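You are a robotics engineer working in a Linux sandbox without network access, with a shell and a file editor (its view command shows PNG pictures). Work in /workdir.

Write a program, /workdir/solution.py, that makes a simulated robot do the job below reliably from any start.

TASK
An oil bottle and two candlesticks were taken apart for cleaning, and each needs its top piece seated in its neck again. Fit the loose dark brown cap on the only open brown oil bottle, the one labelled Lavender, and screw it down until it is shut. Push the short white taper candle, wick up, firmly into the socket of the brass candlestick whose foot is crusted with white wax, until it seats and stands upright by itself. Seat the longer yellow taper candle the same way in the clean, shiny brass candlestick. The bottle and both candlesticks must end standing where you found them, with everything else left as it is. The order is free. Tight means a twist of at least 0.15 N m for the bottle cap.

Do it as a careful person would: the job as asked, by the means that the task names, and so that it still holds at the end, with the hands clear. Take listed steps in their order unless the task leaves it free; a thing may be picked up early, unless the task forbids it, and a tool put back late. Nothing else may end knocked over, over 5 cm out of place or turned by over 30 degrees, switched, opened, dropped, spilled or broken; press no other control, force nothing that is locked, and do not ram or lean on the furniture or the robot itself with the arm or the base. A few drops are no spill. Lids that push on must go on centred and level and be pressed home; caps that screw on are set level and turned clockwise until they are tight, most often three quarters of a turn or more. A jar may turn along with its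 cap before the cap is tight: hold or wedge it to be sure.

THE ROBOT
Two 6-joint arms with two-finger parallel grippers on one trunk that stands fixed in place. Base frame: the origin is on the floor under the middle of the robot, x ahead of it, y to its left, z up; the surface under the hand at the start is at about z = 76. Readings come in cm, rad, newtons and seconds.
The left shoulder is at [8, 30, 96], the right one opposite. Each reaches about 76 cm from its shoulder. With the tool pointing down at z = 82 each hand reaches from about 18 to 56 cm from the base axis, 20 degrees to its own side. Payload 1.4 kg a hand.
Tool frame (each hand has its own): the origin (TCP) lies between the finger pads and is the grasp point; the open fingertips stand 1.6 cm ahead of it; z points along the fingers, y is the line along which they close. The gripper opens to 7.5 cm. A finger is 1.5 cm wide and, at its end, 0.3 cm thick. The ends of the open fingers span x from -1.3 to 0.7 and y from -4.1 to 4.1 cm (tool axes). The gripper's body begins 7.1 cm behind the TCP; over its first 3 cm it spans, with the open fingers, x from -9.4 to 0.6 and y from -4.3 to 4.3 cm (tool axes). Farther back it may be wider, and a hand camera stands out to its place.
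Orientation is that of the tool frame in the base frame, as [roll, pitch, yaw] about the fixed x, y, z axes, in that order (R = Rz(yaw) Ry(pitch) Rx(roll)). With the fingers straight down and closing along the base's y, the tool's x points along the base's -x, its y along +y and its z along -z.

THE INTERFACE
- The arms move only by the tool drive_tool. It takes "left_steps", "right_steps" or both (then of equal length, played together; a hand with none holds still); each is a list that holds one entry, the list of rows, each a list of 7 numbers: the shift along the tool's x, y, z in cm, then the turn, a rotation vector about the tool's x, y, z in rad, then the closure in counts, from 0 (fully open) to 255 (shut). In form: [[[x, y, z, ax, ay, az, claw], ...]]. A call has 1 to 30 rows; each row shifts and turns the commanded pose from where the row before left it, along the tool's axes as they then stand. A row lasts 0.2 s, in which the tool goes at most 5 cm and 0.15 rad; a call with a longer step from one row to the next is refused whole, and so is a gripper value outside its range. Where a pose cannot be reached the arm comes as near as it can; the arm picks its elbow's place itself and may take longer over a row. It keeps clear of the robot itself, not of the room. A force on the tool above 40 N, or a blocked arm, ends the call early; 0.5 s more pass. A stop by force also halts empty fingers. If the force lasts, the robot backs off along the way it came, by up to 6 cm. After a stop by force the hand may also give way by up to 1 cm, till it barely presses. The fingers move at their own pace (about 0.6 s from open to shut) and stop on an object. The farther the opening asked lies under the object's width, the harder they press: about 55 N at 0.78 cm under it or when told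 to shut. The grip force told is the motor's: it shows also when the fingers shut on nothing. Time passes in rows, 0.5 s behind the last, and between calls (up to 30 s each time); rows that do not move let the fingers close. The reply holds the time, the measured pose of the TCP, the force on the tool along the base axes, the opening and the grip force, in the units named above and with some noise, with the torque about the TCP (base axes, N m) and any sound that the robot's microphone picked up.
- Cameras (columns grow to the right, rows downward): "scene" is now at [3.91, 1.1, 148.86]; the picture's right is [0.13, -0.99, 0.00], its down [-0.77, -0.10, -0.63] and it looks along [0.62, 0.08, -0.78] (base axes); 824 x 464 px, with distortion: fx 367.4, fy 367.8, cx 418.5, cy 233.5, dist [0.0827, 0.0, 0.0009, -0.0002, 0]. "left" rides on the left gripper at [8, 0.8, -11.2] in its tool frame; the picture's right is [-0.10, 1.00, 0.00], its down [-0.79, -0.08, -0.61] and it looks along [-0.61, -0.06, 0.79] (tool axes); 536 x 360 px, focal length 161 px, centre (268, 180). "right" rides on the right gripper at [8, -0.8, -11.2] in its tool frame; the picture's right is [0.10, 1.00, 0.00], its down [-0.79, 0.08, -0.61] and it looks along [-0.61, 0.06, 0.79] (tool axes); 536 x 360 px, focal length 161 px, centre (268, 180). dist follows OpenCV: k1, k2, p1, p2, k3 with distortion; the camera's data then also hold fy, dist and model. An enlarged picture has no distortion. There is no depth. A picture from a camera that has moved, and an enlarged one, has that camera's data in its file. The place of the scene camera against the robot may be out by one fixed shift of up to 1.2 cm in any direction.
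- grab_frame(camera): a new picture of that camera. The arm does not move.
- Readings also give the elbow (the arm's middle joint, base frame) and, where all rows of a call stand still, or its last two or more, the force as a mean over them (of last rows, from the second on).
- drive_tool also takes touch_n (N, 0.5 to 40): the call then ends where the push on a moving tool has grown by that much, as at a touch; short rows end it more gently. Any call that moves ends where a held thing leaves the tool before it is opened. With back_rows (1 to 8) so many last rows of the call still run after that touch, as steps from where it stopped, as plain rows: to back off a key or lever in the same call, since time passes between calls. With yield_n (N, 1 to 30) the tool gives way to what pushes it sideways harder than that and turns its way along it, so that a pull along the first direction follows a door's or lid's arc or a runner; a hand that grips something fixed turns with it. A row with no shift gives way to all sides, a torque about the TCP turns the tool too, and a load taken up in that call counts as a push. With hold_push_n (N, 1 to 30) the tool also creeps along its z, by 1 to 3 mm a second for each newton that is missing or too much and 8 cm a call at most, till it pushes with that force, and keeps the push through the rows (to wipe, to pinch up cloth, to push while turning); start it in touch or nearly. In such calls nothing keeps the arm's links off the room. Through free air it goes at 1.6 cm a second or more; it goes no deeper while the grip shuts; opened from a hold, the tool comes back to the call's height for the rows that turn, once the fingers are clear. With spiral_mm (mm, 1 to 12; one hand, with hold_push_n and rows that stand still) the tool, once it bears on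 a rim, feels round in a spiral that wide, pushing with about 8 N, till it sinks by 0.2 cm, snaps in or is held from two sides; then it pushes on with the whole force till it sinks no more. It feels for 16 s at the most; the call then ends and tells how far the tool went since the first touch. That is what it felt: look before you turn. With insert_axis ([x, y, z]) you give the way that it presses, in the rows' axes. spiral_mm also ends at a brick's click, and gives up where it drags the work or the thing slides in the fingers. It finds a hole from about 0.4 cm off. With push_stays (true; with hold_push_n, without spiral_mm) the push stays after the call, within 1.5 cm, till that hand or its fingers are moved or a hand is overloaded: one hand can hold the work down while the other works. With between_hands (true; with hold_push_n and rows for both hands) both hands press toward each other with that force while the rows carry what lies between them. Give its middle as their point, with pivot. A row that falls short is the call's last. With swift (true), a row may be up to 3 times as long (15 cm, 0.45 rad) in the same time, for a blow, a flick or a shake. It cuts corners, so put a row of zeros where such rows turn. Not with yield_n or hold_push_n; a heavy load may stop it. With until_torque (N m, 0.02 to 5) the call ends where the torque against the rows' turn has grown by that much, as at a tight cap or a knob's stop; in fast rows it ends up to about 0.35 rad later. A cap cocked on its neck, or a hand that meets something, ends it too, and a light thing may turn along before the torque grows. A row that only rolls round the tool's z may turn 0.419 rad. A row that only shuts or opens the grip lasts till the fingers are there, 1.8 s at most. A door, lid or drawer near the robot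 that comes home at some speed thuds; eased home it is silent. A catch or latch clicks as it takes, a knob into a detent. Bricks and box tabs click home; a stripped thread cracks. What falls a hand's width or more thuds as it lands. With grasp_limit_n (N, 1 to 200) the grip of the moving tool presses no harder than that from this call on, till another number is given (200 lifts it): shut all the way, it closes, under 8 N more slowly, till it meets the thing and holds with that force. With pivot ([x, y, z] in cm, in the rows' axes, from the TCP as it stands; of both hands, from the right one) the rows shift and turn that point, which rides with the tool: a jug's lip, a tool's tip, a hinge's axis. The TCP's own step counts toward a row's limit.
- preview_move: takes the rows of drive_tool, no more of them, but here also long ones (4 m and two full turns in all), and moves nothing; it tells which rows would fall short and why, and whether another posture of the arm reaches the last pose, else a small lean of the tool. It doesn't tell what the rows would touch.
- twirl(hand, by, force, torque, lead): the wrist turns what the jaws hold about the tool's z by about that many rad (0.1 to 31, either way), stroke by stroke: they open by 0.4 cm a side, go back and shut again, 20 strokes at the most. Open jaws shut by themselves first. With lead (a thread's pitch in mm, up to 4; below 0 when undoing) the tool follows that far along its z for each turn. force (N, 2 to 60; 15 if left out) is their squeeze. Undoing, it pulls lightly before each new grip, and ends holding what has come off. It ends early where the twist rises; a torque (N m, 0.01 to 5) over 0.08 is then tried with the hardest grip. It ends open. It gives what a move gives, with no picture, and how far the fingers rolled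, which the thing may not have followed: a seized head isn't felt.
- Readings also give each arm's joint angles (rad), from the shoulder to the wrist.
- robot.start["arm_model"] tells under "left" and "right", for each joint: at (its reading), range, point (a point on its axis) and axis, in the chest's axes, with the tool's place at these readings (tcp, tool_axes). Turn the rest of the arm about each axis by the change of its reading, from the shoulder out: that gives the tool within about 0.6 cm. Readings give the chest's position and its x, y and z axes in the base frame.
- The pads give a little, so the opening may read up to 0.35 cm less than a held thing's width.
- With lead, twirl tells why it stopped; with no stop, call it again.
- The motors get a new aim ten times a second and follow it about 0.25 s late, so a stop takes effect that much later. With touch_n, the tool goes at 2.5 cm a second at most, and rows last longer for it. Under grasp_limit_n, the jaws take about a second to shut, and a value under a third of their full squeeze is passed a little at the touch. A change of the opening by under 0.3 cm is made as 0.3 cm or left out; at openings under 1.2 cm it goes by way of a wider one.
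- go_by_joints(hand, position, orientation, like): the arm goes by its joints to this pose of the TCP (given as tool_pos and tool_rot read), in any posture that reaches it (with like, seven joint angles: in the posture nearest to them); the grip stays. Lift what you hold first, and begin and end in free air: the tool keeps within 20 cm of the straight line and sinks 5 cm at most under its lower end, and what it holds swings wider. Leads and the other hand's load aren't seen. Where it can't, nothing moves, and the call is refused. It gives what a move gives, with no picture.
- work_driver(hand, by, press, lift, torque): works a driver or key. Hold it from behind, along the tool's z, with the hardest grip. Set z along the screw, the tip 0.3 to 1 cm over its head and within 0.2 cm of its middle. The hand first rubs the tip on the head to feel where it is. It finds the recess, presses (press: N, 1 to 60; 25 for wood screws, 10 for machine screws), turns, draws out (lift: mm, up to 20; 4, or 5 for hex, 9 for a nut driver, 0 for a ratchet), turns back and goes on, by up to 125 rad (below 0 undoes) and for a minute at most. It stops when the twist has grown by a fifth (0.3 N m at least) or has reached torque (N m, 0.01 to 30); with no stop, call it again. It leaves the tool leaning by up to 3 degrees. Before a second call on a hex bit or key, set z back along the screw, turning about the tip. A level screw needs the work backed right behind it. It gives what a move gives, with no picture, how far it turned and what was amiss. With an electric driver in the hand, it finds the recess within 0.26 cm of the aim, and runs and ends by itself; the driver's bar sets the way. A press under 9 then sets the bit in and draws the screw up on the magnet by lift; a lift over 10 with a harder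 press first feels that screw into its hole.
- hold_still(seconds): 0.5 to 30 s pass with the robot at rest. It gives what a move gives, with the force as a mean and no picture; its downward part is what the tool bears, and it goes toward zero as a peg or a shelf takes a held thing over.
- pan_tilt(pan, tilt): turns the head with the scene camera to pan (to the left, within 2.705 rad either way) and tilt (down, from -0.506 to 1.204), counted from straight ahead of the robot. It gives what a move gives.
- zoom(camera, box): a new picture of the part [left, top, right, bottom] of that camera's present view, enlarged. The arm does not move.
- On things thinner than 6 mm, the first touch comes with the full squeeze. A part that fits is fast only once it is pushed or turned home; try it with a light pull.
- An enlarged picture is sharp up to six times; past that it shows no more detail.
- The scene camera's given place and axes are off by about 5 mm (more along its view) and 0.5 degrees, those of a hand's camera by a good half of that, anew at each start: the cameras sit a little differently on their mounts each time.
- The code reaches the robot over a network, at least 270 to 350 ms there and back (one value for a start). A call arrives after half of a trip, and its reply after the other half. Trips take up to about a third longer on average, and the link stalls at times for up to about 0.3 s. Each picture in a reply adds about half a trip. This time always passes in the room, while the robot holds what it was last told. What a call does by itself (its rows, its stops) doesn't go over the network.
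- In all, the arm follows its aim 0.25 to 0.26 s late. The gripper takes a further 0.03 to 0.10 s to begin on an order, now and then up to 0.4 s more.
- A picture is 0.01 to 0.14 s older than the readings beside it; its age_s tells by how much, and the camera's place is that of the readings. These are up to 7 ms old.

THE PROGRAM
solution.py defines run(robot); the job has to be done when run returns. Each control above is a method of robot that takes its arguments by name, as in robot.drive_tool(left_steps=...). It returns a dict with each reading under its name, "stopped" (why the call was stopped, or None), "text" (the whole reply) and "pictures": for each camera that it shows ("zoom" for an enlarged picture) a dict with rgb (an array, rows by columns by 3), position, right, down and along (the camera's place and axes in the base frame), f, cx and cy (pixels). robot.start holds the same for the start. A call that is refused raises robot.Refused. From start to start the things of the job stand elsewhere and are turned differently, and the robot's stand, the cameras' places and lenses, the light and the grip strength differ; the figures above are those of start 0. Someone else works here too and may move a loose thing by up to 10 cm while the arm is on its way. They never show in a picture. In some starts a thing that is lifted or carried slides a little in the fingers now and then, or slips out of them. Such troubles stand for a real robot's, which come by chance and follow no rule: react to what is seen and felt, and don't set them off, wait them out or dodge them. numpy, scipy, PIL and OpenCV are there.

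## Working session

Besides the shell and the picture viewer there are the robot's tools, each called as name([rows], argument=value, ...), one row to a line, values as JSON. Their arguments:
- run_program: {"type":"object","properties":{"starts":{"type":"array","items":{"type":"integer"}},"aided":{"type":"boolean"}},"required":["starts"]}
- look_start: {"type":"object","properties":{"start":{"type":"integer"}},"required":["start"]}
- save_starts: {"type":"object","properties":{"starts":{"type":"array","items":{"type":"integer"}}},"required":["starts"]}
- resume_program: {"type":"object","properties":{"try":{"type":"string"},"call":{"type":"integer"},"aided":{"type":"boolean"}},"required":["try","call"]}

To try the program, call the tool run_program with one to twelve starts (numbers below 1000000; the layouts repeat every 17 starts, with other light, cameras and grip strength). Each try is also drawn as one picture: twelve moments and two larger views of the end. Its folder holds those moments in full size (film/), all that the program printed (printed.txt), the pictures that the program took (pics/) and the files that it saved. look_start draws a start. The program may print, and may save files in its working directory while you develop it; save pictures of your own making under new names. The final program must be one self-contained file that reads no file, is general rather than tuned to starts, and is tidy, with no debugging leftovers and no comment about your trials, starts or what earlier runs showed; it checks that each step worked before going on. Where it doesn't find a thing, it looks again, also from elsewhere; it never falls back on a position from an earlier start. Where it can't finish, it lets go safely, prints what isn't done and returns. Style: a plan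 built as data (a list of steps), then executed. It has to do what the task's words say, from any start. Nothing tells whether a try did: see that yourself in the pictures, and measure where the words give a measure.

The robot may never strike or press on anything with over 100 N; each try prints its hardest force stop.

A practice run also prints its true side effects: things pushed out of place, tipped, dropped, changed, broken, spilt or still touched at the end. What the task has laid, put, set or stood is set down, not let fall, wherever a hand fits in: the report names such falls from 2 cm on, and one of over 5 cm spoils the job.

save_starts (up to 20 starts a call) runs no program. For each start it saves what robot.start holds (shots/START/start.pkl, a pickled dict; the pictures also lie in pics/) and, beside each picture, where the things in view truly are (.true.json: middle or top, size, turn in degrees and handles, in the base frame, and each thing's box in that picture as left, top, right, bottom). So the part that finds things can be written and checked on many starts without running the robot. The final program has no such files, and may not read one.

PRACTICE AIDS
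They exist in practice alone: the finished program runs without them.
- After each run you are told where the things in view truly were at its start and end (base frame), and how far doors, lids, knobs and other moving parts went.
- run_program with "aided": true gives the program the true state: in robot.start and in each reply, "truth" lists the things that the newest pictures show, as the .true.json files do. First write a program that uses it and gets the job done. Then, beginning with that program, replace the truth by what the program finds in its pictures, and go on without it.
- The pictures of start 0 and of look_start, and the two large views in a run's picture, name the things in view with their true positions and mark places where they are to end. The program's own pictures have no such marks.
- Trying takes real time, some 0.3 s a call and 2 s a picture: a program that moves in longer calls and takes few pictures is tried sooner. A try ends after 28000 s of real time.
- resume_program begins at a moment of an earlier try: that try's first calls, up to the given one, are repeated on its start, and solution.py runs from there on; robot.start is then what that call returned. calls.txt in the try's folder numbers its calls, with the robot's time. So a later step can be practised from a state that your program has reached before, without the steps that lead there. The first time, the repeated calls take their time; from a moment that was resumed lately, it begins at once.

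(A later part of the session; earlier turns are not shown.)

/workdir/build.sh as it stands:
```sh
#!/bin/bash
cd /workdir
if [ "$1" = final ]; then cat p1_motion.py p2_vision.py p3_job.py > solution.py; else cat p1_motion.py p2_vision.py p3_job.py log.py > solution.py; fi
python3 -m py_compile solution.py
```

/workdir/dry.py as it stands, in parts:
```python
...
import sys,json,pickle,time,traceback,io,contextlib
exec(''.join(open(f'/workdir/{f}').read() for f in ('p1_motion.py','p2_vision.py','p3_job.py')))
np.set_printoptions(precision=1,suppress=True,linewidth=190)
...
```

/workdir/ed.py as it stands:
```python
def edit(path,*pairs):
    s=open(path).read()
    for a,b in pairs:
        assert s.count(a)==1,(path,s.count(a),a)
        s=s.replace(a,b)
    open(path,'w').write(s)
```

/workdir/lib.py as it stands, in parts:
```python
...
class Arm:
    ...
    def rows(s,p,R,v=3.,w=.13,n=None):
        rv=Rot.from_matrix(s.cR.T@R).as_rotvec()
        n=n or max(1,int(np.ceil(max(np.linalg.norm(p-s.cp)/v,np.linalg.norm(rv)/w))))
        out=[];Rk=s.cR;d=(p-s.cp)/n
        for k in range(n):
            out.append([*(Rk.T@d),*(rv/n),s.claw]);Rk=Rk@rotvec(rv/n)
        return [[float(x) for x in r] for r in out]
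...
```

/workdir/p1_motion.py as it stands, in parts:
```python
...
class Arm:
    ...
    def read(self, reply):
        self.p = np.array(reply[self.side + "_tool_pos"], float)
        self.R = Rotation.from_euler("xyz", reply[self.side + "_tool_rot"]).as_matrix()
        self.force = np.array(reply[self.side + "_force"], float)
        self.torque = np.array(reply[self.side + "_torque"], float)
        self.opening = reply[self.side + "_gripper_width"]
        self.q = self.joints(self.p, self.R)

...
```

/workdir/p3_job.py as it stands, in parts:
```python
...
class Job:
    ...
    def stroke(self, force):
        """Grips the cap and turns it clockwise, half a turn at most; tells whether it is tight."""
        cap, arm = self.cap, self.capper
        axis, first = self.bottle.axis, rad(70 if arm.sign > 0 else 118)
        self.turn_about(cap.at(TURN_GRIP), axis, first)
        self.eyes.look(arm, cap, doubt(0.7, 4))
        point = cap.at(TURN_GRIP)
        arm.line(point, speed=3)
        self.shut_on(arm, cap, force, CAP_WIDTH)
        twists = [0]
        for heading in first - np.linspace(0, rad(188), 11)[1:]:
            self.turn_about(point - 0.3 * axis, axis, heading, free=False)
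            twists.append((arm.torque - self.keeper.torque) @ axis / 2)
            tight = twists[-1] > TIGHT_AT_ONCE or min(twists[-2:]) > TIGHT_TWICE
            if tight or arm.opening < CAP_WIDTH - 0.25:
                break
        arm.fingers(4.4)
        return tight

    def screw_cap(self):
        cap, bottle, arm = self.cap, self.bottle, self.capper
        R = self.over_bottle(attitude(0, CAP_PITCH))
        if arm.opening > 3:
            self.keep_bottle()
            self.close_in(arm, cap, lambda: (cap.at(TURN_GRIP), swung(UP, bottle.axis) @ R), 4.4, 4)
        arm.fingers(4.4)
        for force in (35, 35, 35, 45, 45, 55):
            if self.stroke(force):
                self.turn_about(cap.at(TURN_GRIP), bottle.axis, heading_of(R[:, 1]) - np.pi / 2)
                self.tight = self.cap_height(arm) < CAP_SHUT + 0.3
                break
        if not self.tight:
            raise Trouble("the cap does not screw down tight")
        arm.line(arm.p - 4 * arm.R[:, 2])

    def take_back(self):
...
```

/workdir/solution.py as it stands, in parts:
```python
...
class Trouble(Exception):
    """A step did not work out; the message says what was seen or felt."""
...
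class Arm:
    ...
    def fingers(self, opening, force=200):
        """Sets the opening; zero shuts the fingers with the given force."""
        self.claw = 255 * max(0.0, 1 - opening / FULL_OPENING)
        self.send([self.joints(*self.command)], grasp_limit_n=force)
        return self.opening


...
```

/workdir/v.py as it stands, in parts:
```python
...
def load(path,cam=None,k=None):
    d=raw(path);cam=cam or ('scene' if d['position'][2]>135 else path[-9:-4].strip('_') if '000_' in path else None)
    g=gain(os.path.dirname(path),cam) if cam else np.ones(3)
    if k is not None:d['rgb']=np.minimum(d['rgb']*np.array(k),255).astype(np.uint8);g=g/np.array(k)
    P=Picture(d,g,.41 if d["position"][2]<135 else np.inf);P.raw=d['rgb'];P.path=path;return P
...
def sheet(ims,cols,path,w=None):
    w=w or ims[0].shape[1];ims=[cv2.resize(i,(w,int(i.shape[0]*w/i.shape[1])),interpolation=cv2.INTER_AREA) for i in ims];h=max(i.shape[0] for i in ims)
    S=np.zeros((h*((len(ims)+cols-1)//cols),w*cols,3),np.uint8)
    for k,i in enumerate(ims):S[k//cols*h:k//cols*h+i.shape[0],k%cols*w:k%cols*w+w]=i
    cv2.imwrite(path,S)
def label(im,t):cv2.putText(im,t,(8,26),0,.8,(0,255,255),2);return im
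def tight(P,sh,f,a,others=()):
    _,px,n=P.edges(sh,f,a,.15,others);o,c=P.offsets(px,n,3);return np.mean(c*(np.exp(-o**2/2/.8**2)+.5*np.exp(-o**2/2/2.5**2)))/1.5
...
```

```bash
cd /workdir; cp solution.py old/solution_043.py; ls runs/043_start5000 runs/043_start5000/film; ls runs/043_start5000/pics | tail -12; sed -n '1,3p;95,104p' runs/043_start5000/calls.txt | cut -c1-260; grep -n "def sheet" -A14 v.py
```

```text
runs/043_start5000:
calls.txt
film
film.png
pics
printed.txt
solution.py

runs/043_start5000/film:
00_0s.png
01_21s.png
02_46s.png
03_79s.png
04_110s.png
05_139s.png
06_176s.png
07_220s.png
08_266s.png
09_339s.png
10_392s.png
11_459s.png
242_zoom.json
242_zoom.png
245_zoom.json
245_zoom.png
251_zoom.json
251_zoom.png
253_zoom.json
253_zoom.png
267_scene.json
267_scene.png
268_zoom.json
268_zoom.png
1 1.0 s drive_tool
2 3.2 s drive_tool
3 4.2 s drive_tool
95 185.7 s drive_tool
96 187.6 s drive_tool
97 188.8 s drive_tool
98 189.9 s drive_tool
99 190.2 s zoom
100 192.9 s drive_tool
101 194.2 s drive_tool
102 195.9 s drive_tool
103 196.2 s zoom
104 199.8 s drive_tool
23:def sheet(ims,cols,path,w=None):
24-    w=w or ims[0].shape[1];ims=[cv2.resize(i,(w,int(i.shape[0]*w/i.shape[1])),interpolation=cv2.INTER_AREA) for i in ims];h=max(i.shape[0] for i in ims)
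25-    S=np.zeros((h*((len(ims)+cols-1)//cols),w*cols,3),np.uint8)
26-    for k,i in enumerate(ims):S[k//cols*h:k//cols*h+i.shape[0],k%cols*w:k%cols*w+w]=i
27-    cv2.imwrite(path,S)
28-def label(im,t):cv2.putText(im,t,(8,26),0,.8,(0,255,255),2);return im
29-def tight(P,sh,f,a,others=()):
30-    _,px,n=P.edges(sh,f,a,.15,others);o,c=P.offsets(px,n,3);return np.mean(c*(np.exp(-o**2/2/.8**2)+.5*np.exp(-o**2/2/2.5**2)))/1.5
31-def calibrate(make,par,views,steps,doubt=np.array([1,1,1,.06,.06,.06])):
32-    """views: list of [P,foot0,axis0]"""
33-    sh=make(**par);poses=[P.locate(sh,f,a,doubt)[1:] for P,f,a in views]
34-    def ev(par):
35-        sh=make(**par);new=[P.fit(sh,po,(f,a),doubt)[1:] for (P,f,a),po in zip(views,poses)]
36-        return np.mean([tight(v[0],sh,*po) for v,po in zip(views,new)]),new
37-    best,poses=ev(par)
```

```bash
cd /workdir && cat > endsheet.py <<'E'
"""endsheet.py RUN : crops of the head's last picture (candles, bottle) and the hand's look at the tightened cap."""
import sys,glob,json,cv2,numpy as np,os
from v import sheet,label
run=sys.argv[1];A=[];B=[];C=[]
for d in sorted(glob.glob(f'runs/{run}_start*')):
    fs=sorted(glob.glob(d+'/pics/*.png'),key=lambda f:int(os.path.basename(f).split('_')[0]))
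    J=[json.load(open(f[:-4]+'.json')) for f in fs]
    # the zooms right after a head picture, that are not followed by more head zooms, are the checks
    chk=[k+1 for k,f in enumerate(fs[:-1]) if 'scene' in f and 'zoom' in fs[k+1] and J[k+1]['position'][2]>135]
    def crop(k,w):
        im=cv2.imread(fs[k]);h,W=im.shape[:2];return im[:,int(W/2-w*h/2):int(W/2+w*h/2)].copy()
    ims=[]
    for k in chk:
        j=J[k];e=np.array(j['position']);ax=np.c_[j['right'],j['down'],j['along']];h,W=cv2.imread(fs[k]).shape[:2]
        ray=ax@np.r_[(W/2-j['cx'])/j['f'],(h/2-j['cy'])/j['f'],1];ims.append((k,j['f'],e+ray*(85-e[2])/ray[2]))
    y=ims[-1][0];w=[k for k,f,p in ims if p[1]>12 and p[0]>49 and k<y][-1]
    A.append(label(crop(w,.55),d[-4:]));B.append(crop(y,.55))
    print(d[-4:],[(k,round(f),p.round().astype(int)[:2].tolist()) for k,f,p in ims])
sheet(A+B,12,'view/end.png',130)
E
python3 endsheet.py 043
```

```text
5000 [(4, 532, [42, 0]), (28, 1968, [48, 5]), (30, 1972, [41, 27]), (37, 1743, [39, -18]), (49, 1662, [66, 23]), (51, 1743, [39, -18]), (60, 1401, [68, -15])]
5001 [(4, 532, [42, 0]), (28, 1668, [45, 8]), (30, 1680, [36, 27]), (41, 1656, [62, 24]), (43, 1645, [34, -17]), (47, 1645, [34, -17]), (56, 1398, [64, -15])]
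5002 [(4, 532, [42, 0]), (28, 2156, [41, 2]), (30, 2063, [36, 27]), (41, 1657, [61, 25]), (43, 1650, [34, -18]), (52, 1398, [63, -15])]
5003 [(4, 532, [42, 0]), (28, 1598, [45, 0]), (30, 1599, [42, 22]), (37, 1599, [41, 22]), (48, 1607, [67, 18]), (50, 1599, [39, -23]), (59, 1395, [69, -21])]
5004 [(4, 531, [42, 0]), (28, 2205, [47, 5]), (30, 2198, [42, 21]), (41, 1666, [66, 19]), (43, 1752, [39, -24]), (52, 1397, [69, -19])]
5005 [(4, 532, [42, 0]), (14, 1616, [44, 12]), (38, 1619, [57, 7]), (40, 1617, [45, 27]), (51, 1624, [72, 23]), (53, 1616, [43, -18]), (62, 1408, [75, -14])]
5006 [(4, 532, [42, 0]), (28, 1602, [42, -3]), (30, 1609, [37, 27]), (41, 1609, [61, 24]), (43, 1607, [35, -18]), (52, 1399, [64, -14])]
5007 [(4, 531, [42, 0]), (28, 2182, [48, 1]), (30, 2069, [36, 27]), (41, 1657, [61, 23]), (43, 1648, [34, -18]), (52, 1398, [64, -15])]
5008 [(4, 532, [42, 0]), (28, 2043, [40, -7]), (30, 2043, [35, 22]), (41, 1659, [61, 19]), (43, 1638, [34, -23]), (50, 1334, [55, -17]), (58, 1393, [63, -21])]
5009 [(4, 532, [42, 0]), (28, 2242, [43, 3]), (30, 2176, [41, 21]), (36, 2176, [41, 21]), (49, 1667, [66, 18]), (51, 1733, [38, -24]), (60, 1397, [70, -20])]
5010 [(4, 531, [42, 0]), (28, 1987, [42, 9]), (30, 1993, [41, 30]), (41, 1658, [67, 29]), (43, 1750, [39, -15]), (52, 1404, [69, -9])]
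5011 [(4, 531, [42, 0]), (28, 1692, [46, 6]), (30, 1697, [40, 26]), (41, 1662, [67, 23]), (43, 1696, [38, -18]), (47, 1696, [38, -18]), (56, 1404, [70, -14])]
```

```bash
cd /workdir && cat > endsheet.py <<'E'
"""endsheet.py RUN : the head's last look at each candle and at the bottle."""
import sys,glob,json,cv2,numpy as np,os
from v import sheet,label
run=sys.argv[1];rows=[]
for d in sorted(glob.glob(f'runs/{run}_start*')):
    fs=sorted(glob.glob(d+'/pics/*.png'),key=lambda f:int(os.path.basename(f).split('_')[0]))
    J=[json.load(open(f[:-4]+'.json')) for f in fs]
    chk=[k+1 for k,f in enumerate(fs[:-1]) if 'scene' in f and 'zoom' in fs[k+1] and J[k+1]['position'][2]>135]
    def crop(k,w,hh=1):
        im=cv2.imread(fs[k]);h,W=im.shape[:2];return im[int(h/2-hh*h/2):int(h/2+hh*h/2),int(W/2-w*h/2):int(W/2+w*h/2)].copy()
    ims=[]
    for k in chk:
        j=J[k];e=np.array(j['position']);ax=np.c_[j['right'],j['down'],j['along']];h,W=cv2.imread(fs[k]).shape[:2]
        ray=ax@np.r_[(W/2-j['cx'])/j['f'],(h/2-j['cy'])/j['f'],1];ims.append((k,j['f'],e+ray*(85-e[2])/ray[2]))
    y=ims[-1][0];w=[k for k,f,p in ims if p[1]>12 and p[0]>55 and k<y][-1]
    b=[k for k,f,p in ims if k>=28 and -12<p[1]<17][0]
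    rows.append([label(crop(b,.42,.7),d[-4:]),crop(w,.6),crop(y,.6)])
sheet([r[i] for i in range(3) for r in rows],len(rows),'view/end.png',150)
E
python3 endsheet.py 043
```

```text
(no output)
```

View /workdir/view/end.png

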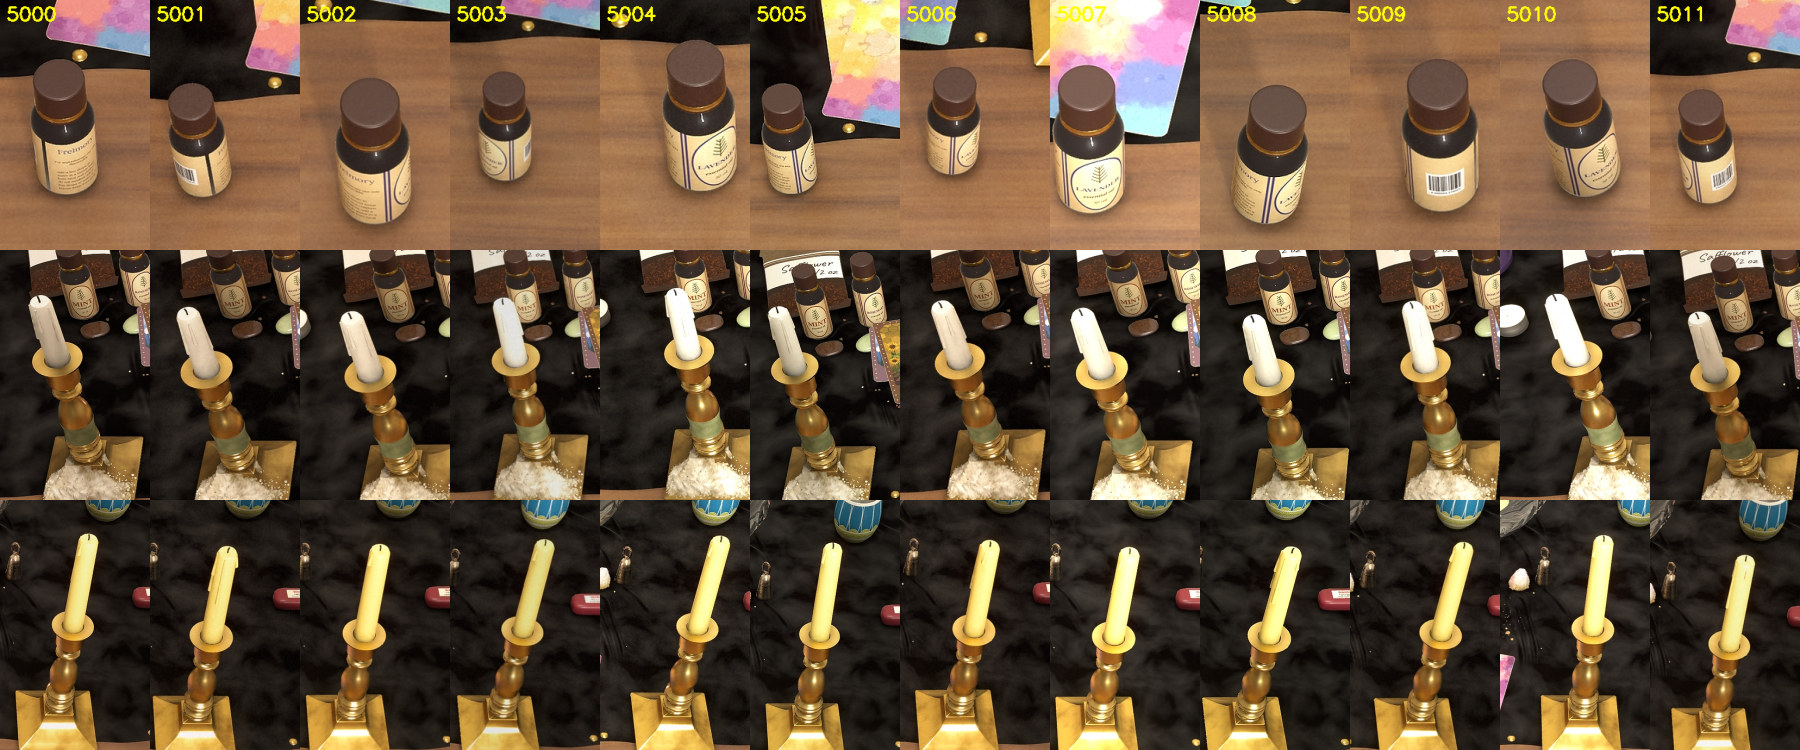

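```bash
cd /workdir && for d in runs/041_start* ; do python3 - $d <<'E'
import sys,re
L=open(sys.argv[1]+'/printed.txt').read().split('\n')
def rel(l):
    m=re.findall(r'\[([\d., -]+)\] y(-?\d+) t(\d+)',l)
    (c,cy,_),(b,by,_)=m[-2:];return (int(cy)-int(by))%360, round(float(c.split(',')[2])-float(b.split(',')[2]),1)
k=max(i for i,l in enumerate(L) if 'stroke twist' in l)
p=max(i for i,l in enumerate(L) if l.startswith('-- put_back'))
c=[l for l in L[p:p+8] if '~contact' in l]
prev=[rel(l)[0] for l in L[k-4:k] if '~contact' in l]
print(sys.argv[1][-3:],L[k].split()[2],'cap-bottle yaw over last chunks',prev,'released',rel(L[k]),'at set-down',rel(c[-1]))
E
done
```

```text
244 0.14/0.31/0.58 cap-bottle yaw over last chunks [271, 253, 235, 234] released (235, 3.5) at set-down (235, 3.5)
300 0.18/0.26/0.58 cap-bottle yaw over last chunks [55, 38, 20, 16] released (17, 3.5) at set-down (16, 3.6)
301 0.06/0.23/0.36 cap-bottle yaw over last chunks [264, 245, 226, 210] released (210, 3.5) at set-down (210, 3.5)
302 0.09/0.20/0.52 cap-bottle yaw over last chunks [21, 3, 345, 343] released (343, 3.5) at set-down (344, 3.5)
303 0.13/0.21/0.39 cap-bottle yaw over last chunks [238, 219, 201, 184] released (185, 3.5) at set-down (185, 3.6)
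304 0.07/0.18/0.43 cap-bottle yaw over last chunks [239, 221, 202, 186] released (187, 3.5) at set-down (187, 3.6)
305 0.10/0.20/0.42 cap-bottle yaw over last chunks [108, 89, 71, 53] released (53, 3.5) at set-down (53, 3.6)
306 0.19/0.27/0.52 cap-bottle yaw over last chunks [68, 49, 32, 30] released (30, 3.5) at set-down (30, 3.6)
307 0.05/0.21/0.44 cap-bottle yaw over last chunks [233, 214, 196, 182] released (182, 3.6) at set-down (182, 3.5)
308 0.12/0.29/0.59 cap-bottle yaw over last chunks [162, 145, 128, 125] released (125, 3.5) at set-down (125, 3.6)
309 0.17/0.28/0.71 cap-bottle yaw over last chunks [101, 83, 65, 63] released (64, 3.6) at set-down (64, 3.6)
310 0.07/0.14/0.40 cap-bottle yaw over last chunks [232, 213, 195, 178] released (178, 3.5) at set-down (179, 3.6)
```

```bash
cd /workdir && python3 - <<'E'
from ed import edit
edit('p3_job.py',
('"""Grips the cap and turns it clockwise, half a turn at most; tells whether it is tight."""',
 '"""Grips the cap and turns it clockwise, half a turn at most; gives the twist if tight."""'),
("        arm.fingers(4.4)\n        return tight\n","        arm.fingers(4.4)\n        return twists[-1] if tight else None\n"),
("            if self.stroke(force):\n","            twist = self.stroke(force)\n            if twist:\n"),
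('''            raise Trouble("the cap does not screw down tight")
''','''            raise Trouble("the cap does not screw down tight")
        print(f"The cap is down and takes a twist of {twist:.2f} N m.")
'''))
E
./build.sh final && python3 dry.py 2>&1 | tail -2 && ./build.sh final && md5sum solution.py && diff solution.py old/solution_043.py; awk 'length>100' solution.py; python3 -c "print([(n,n%17) for n in range(71006,71018)])"
```

```text
The cap is down and takes a twist of 0.39 N m.
16  calls 142 rows 993 4.1s ok
98b693a0646678841035b320b6e544ef  solution.py
1166c1166
<         """Grips the cap and turns it clockwise, half a turn at most; gives the twist if tight."""
---
>         """Grips the cap and turns it clockwise, half a turn at most; tells whether it is tight."""
1182c1182
<         return twists[-1] if tight else None
---
>         return tight
1192,1193c1192
<             twist = self.stroke(force)
<             if twist:
---
>             if self.stroke(force):
1199d1197
<         print(f"The cap is down and takes a twist of {twist:.2f} N m.")
[(71006, 14), (71007, 15), (71008, 16), (71009, 0), (71010, 1), (71011, 2), (71012, 3), (71013, 4), (71014, 5), (71015, 6), (71016, 7), (71017, 8)]
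```

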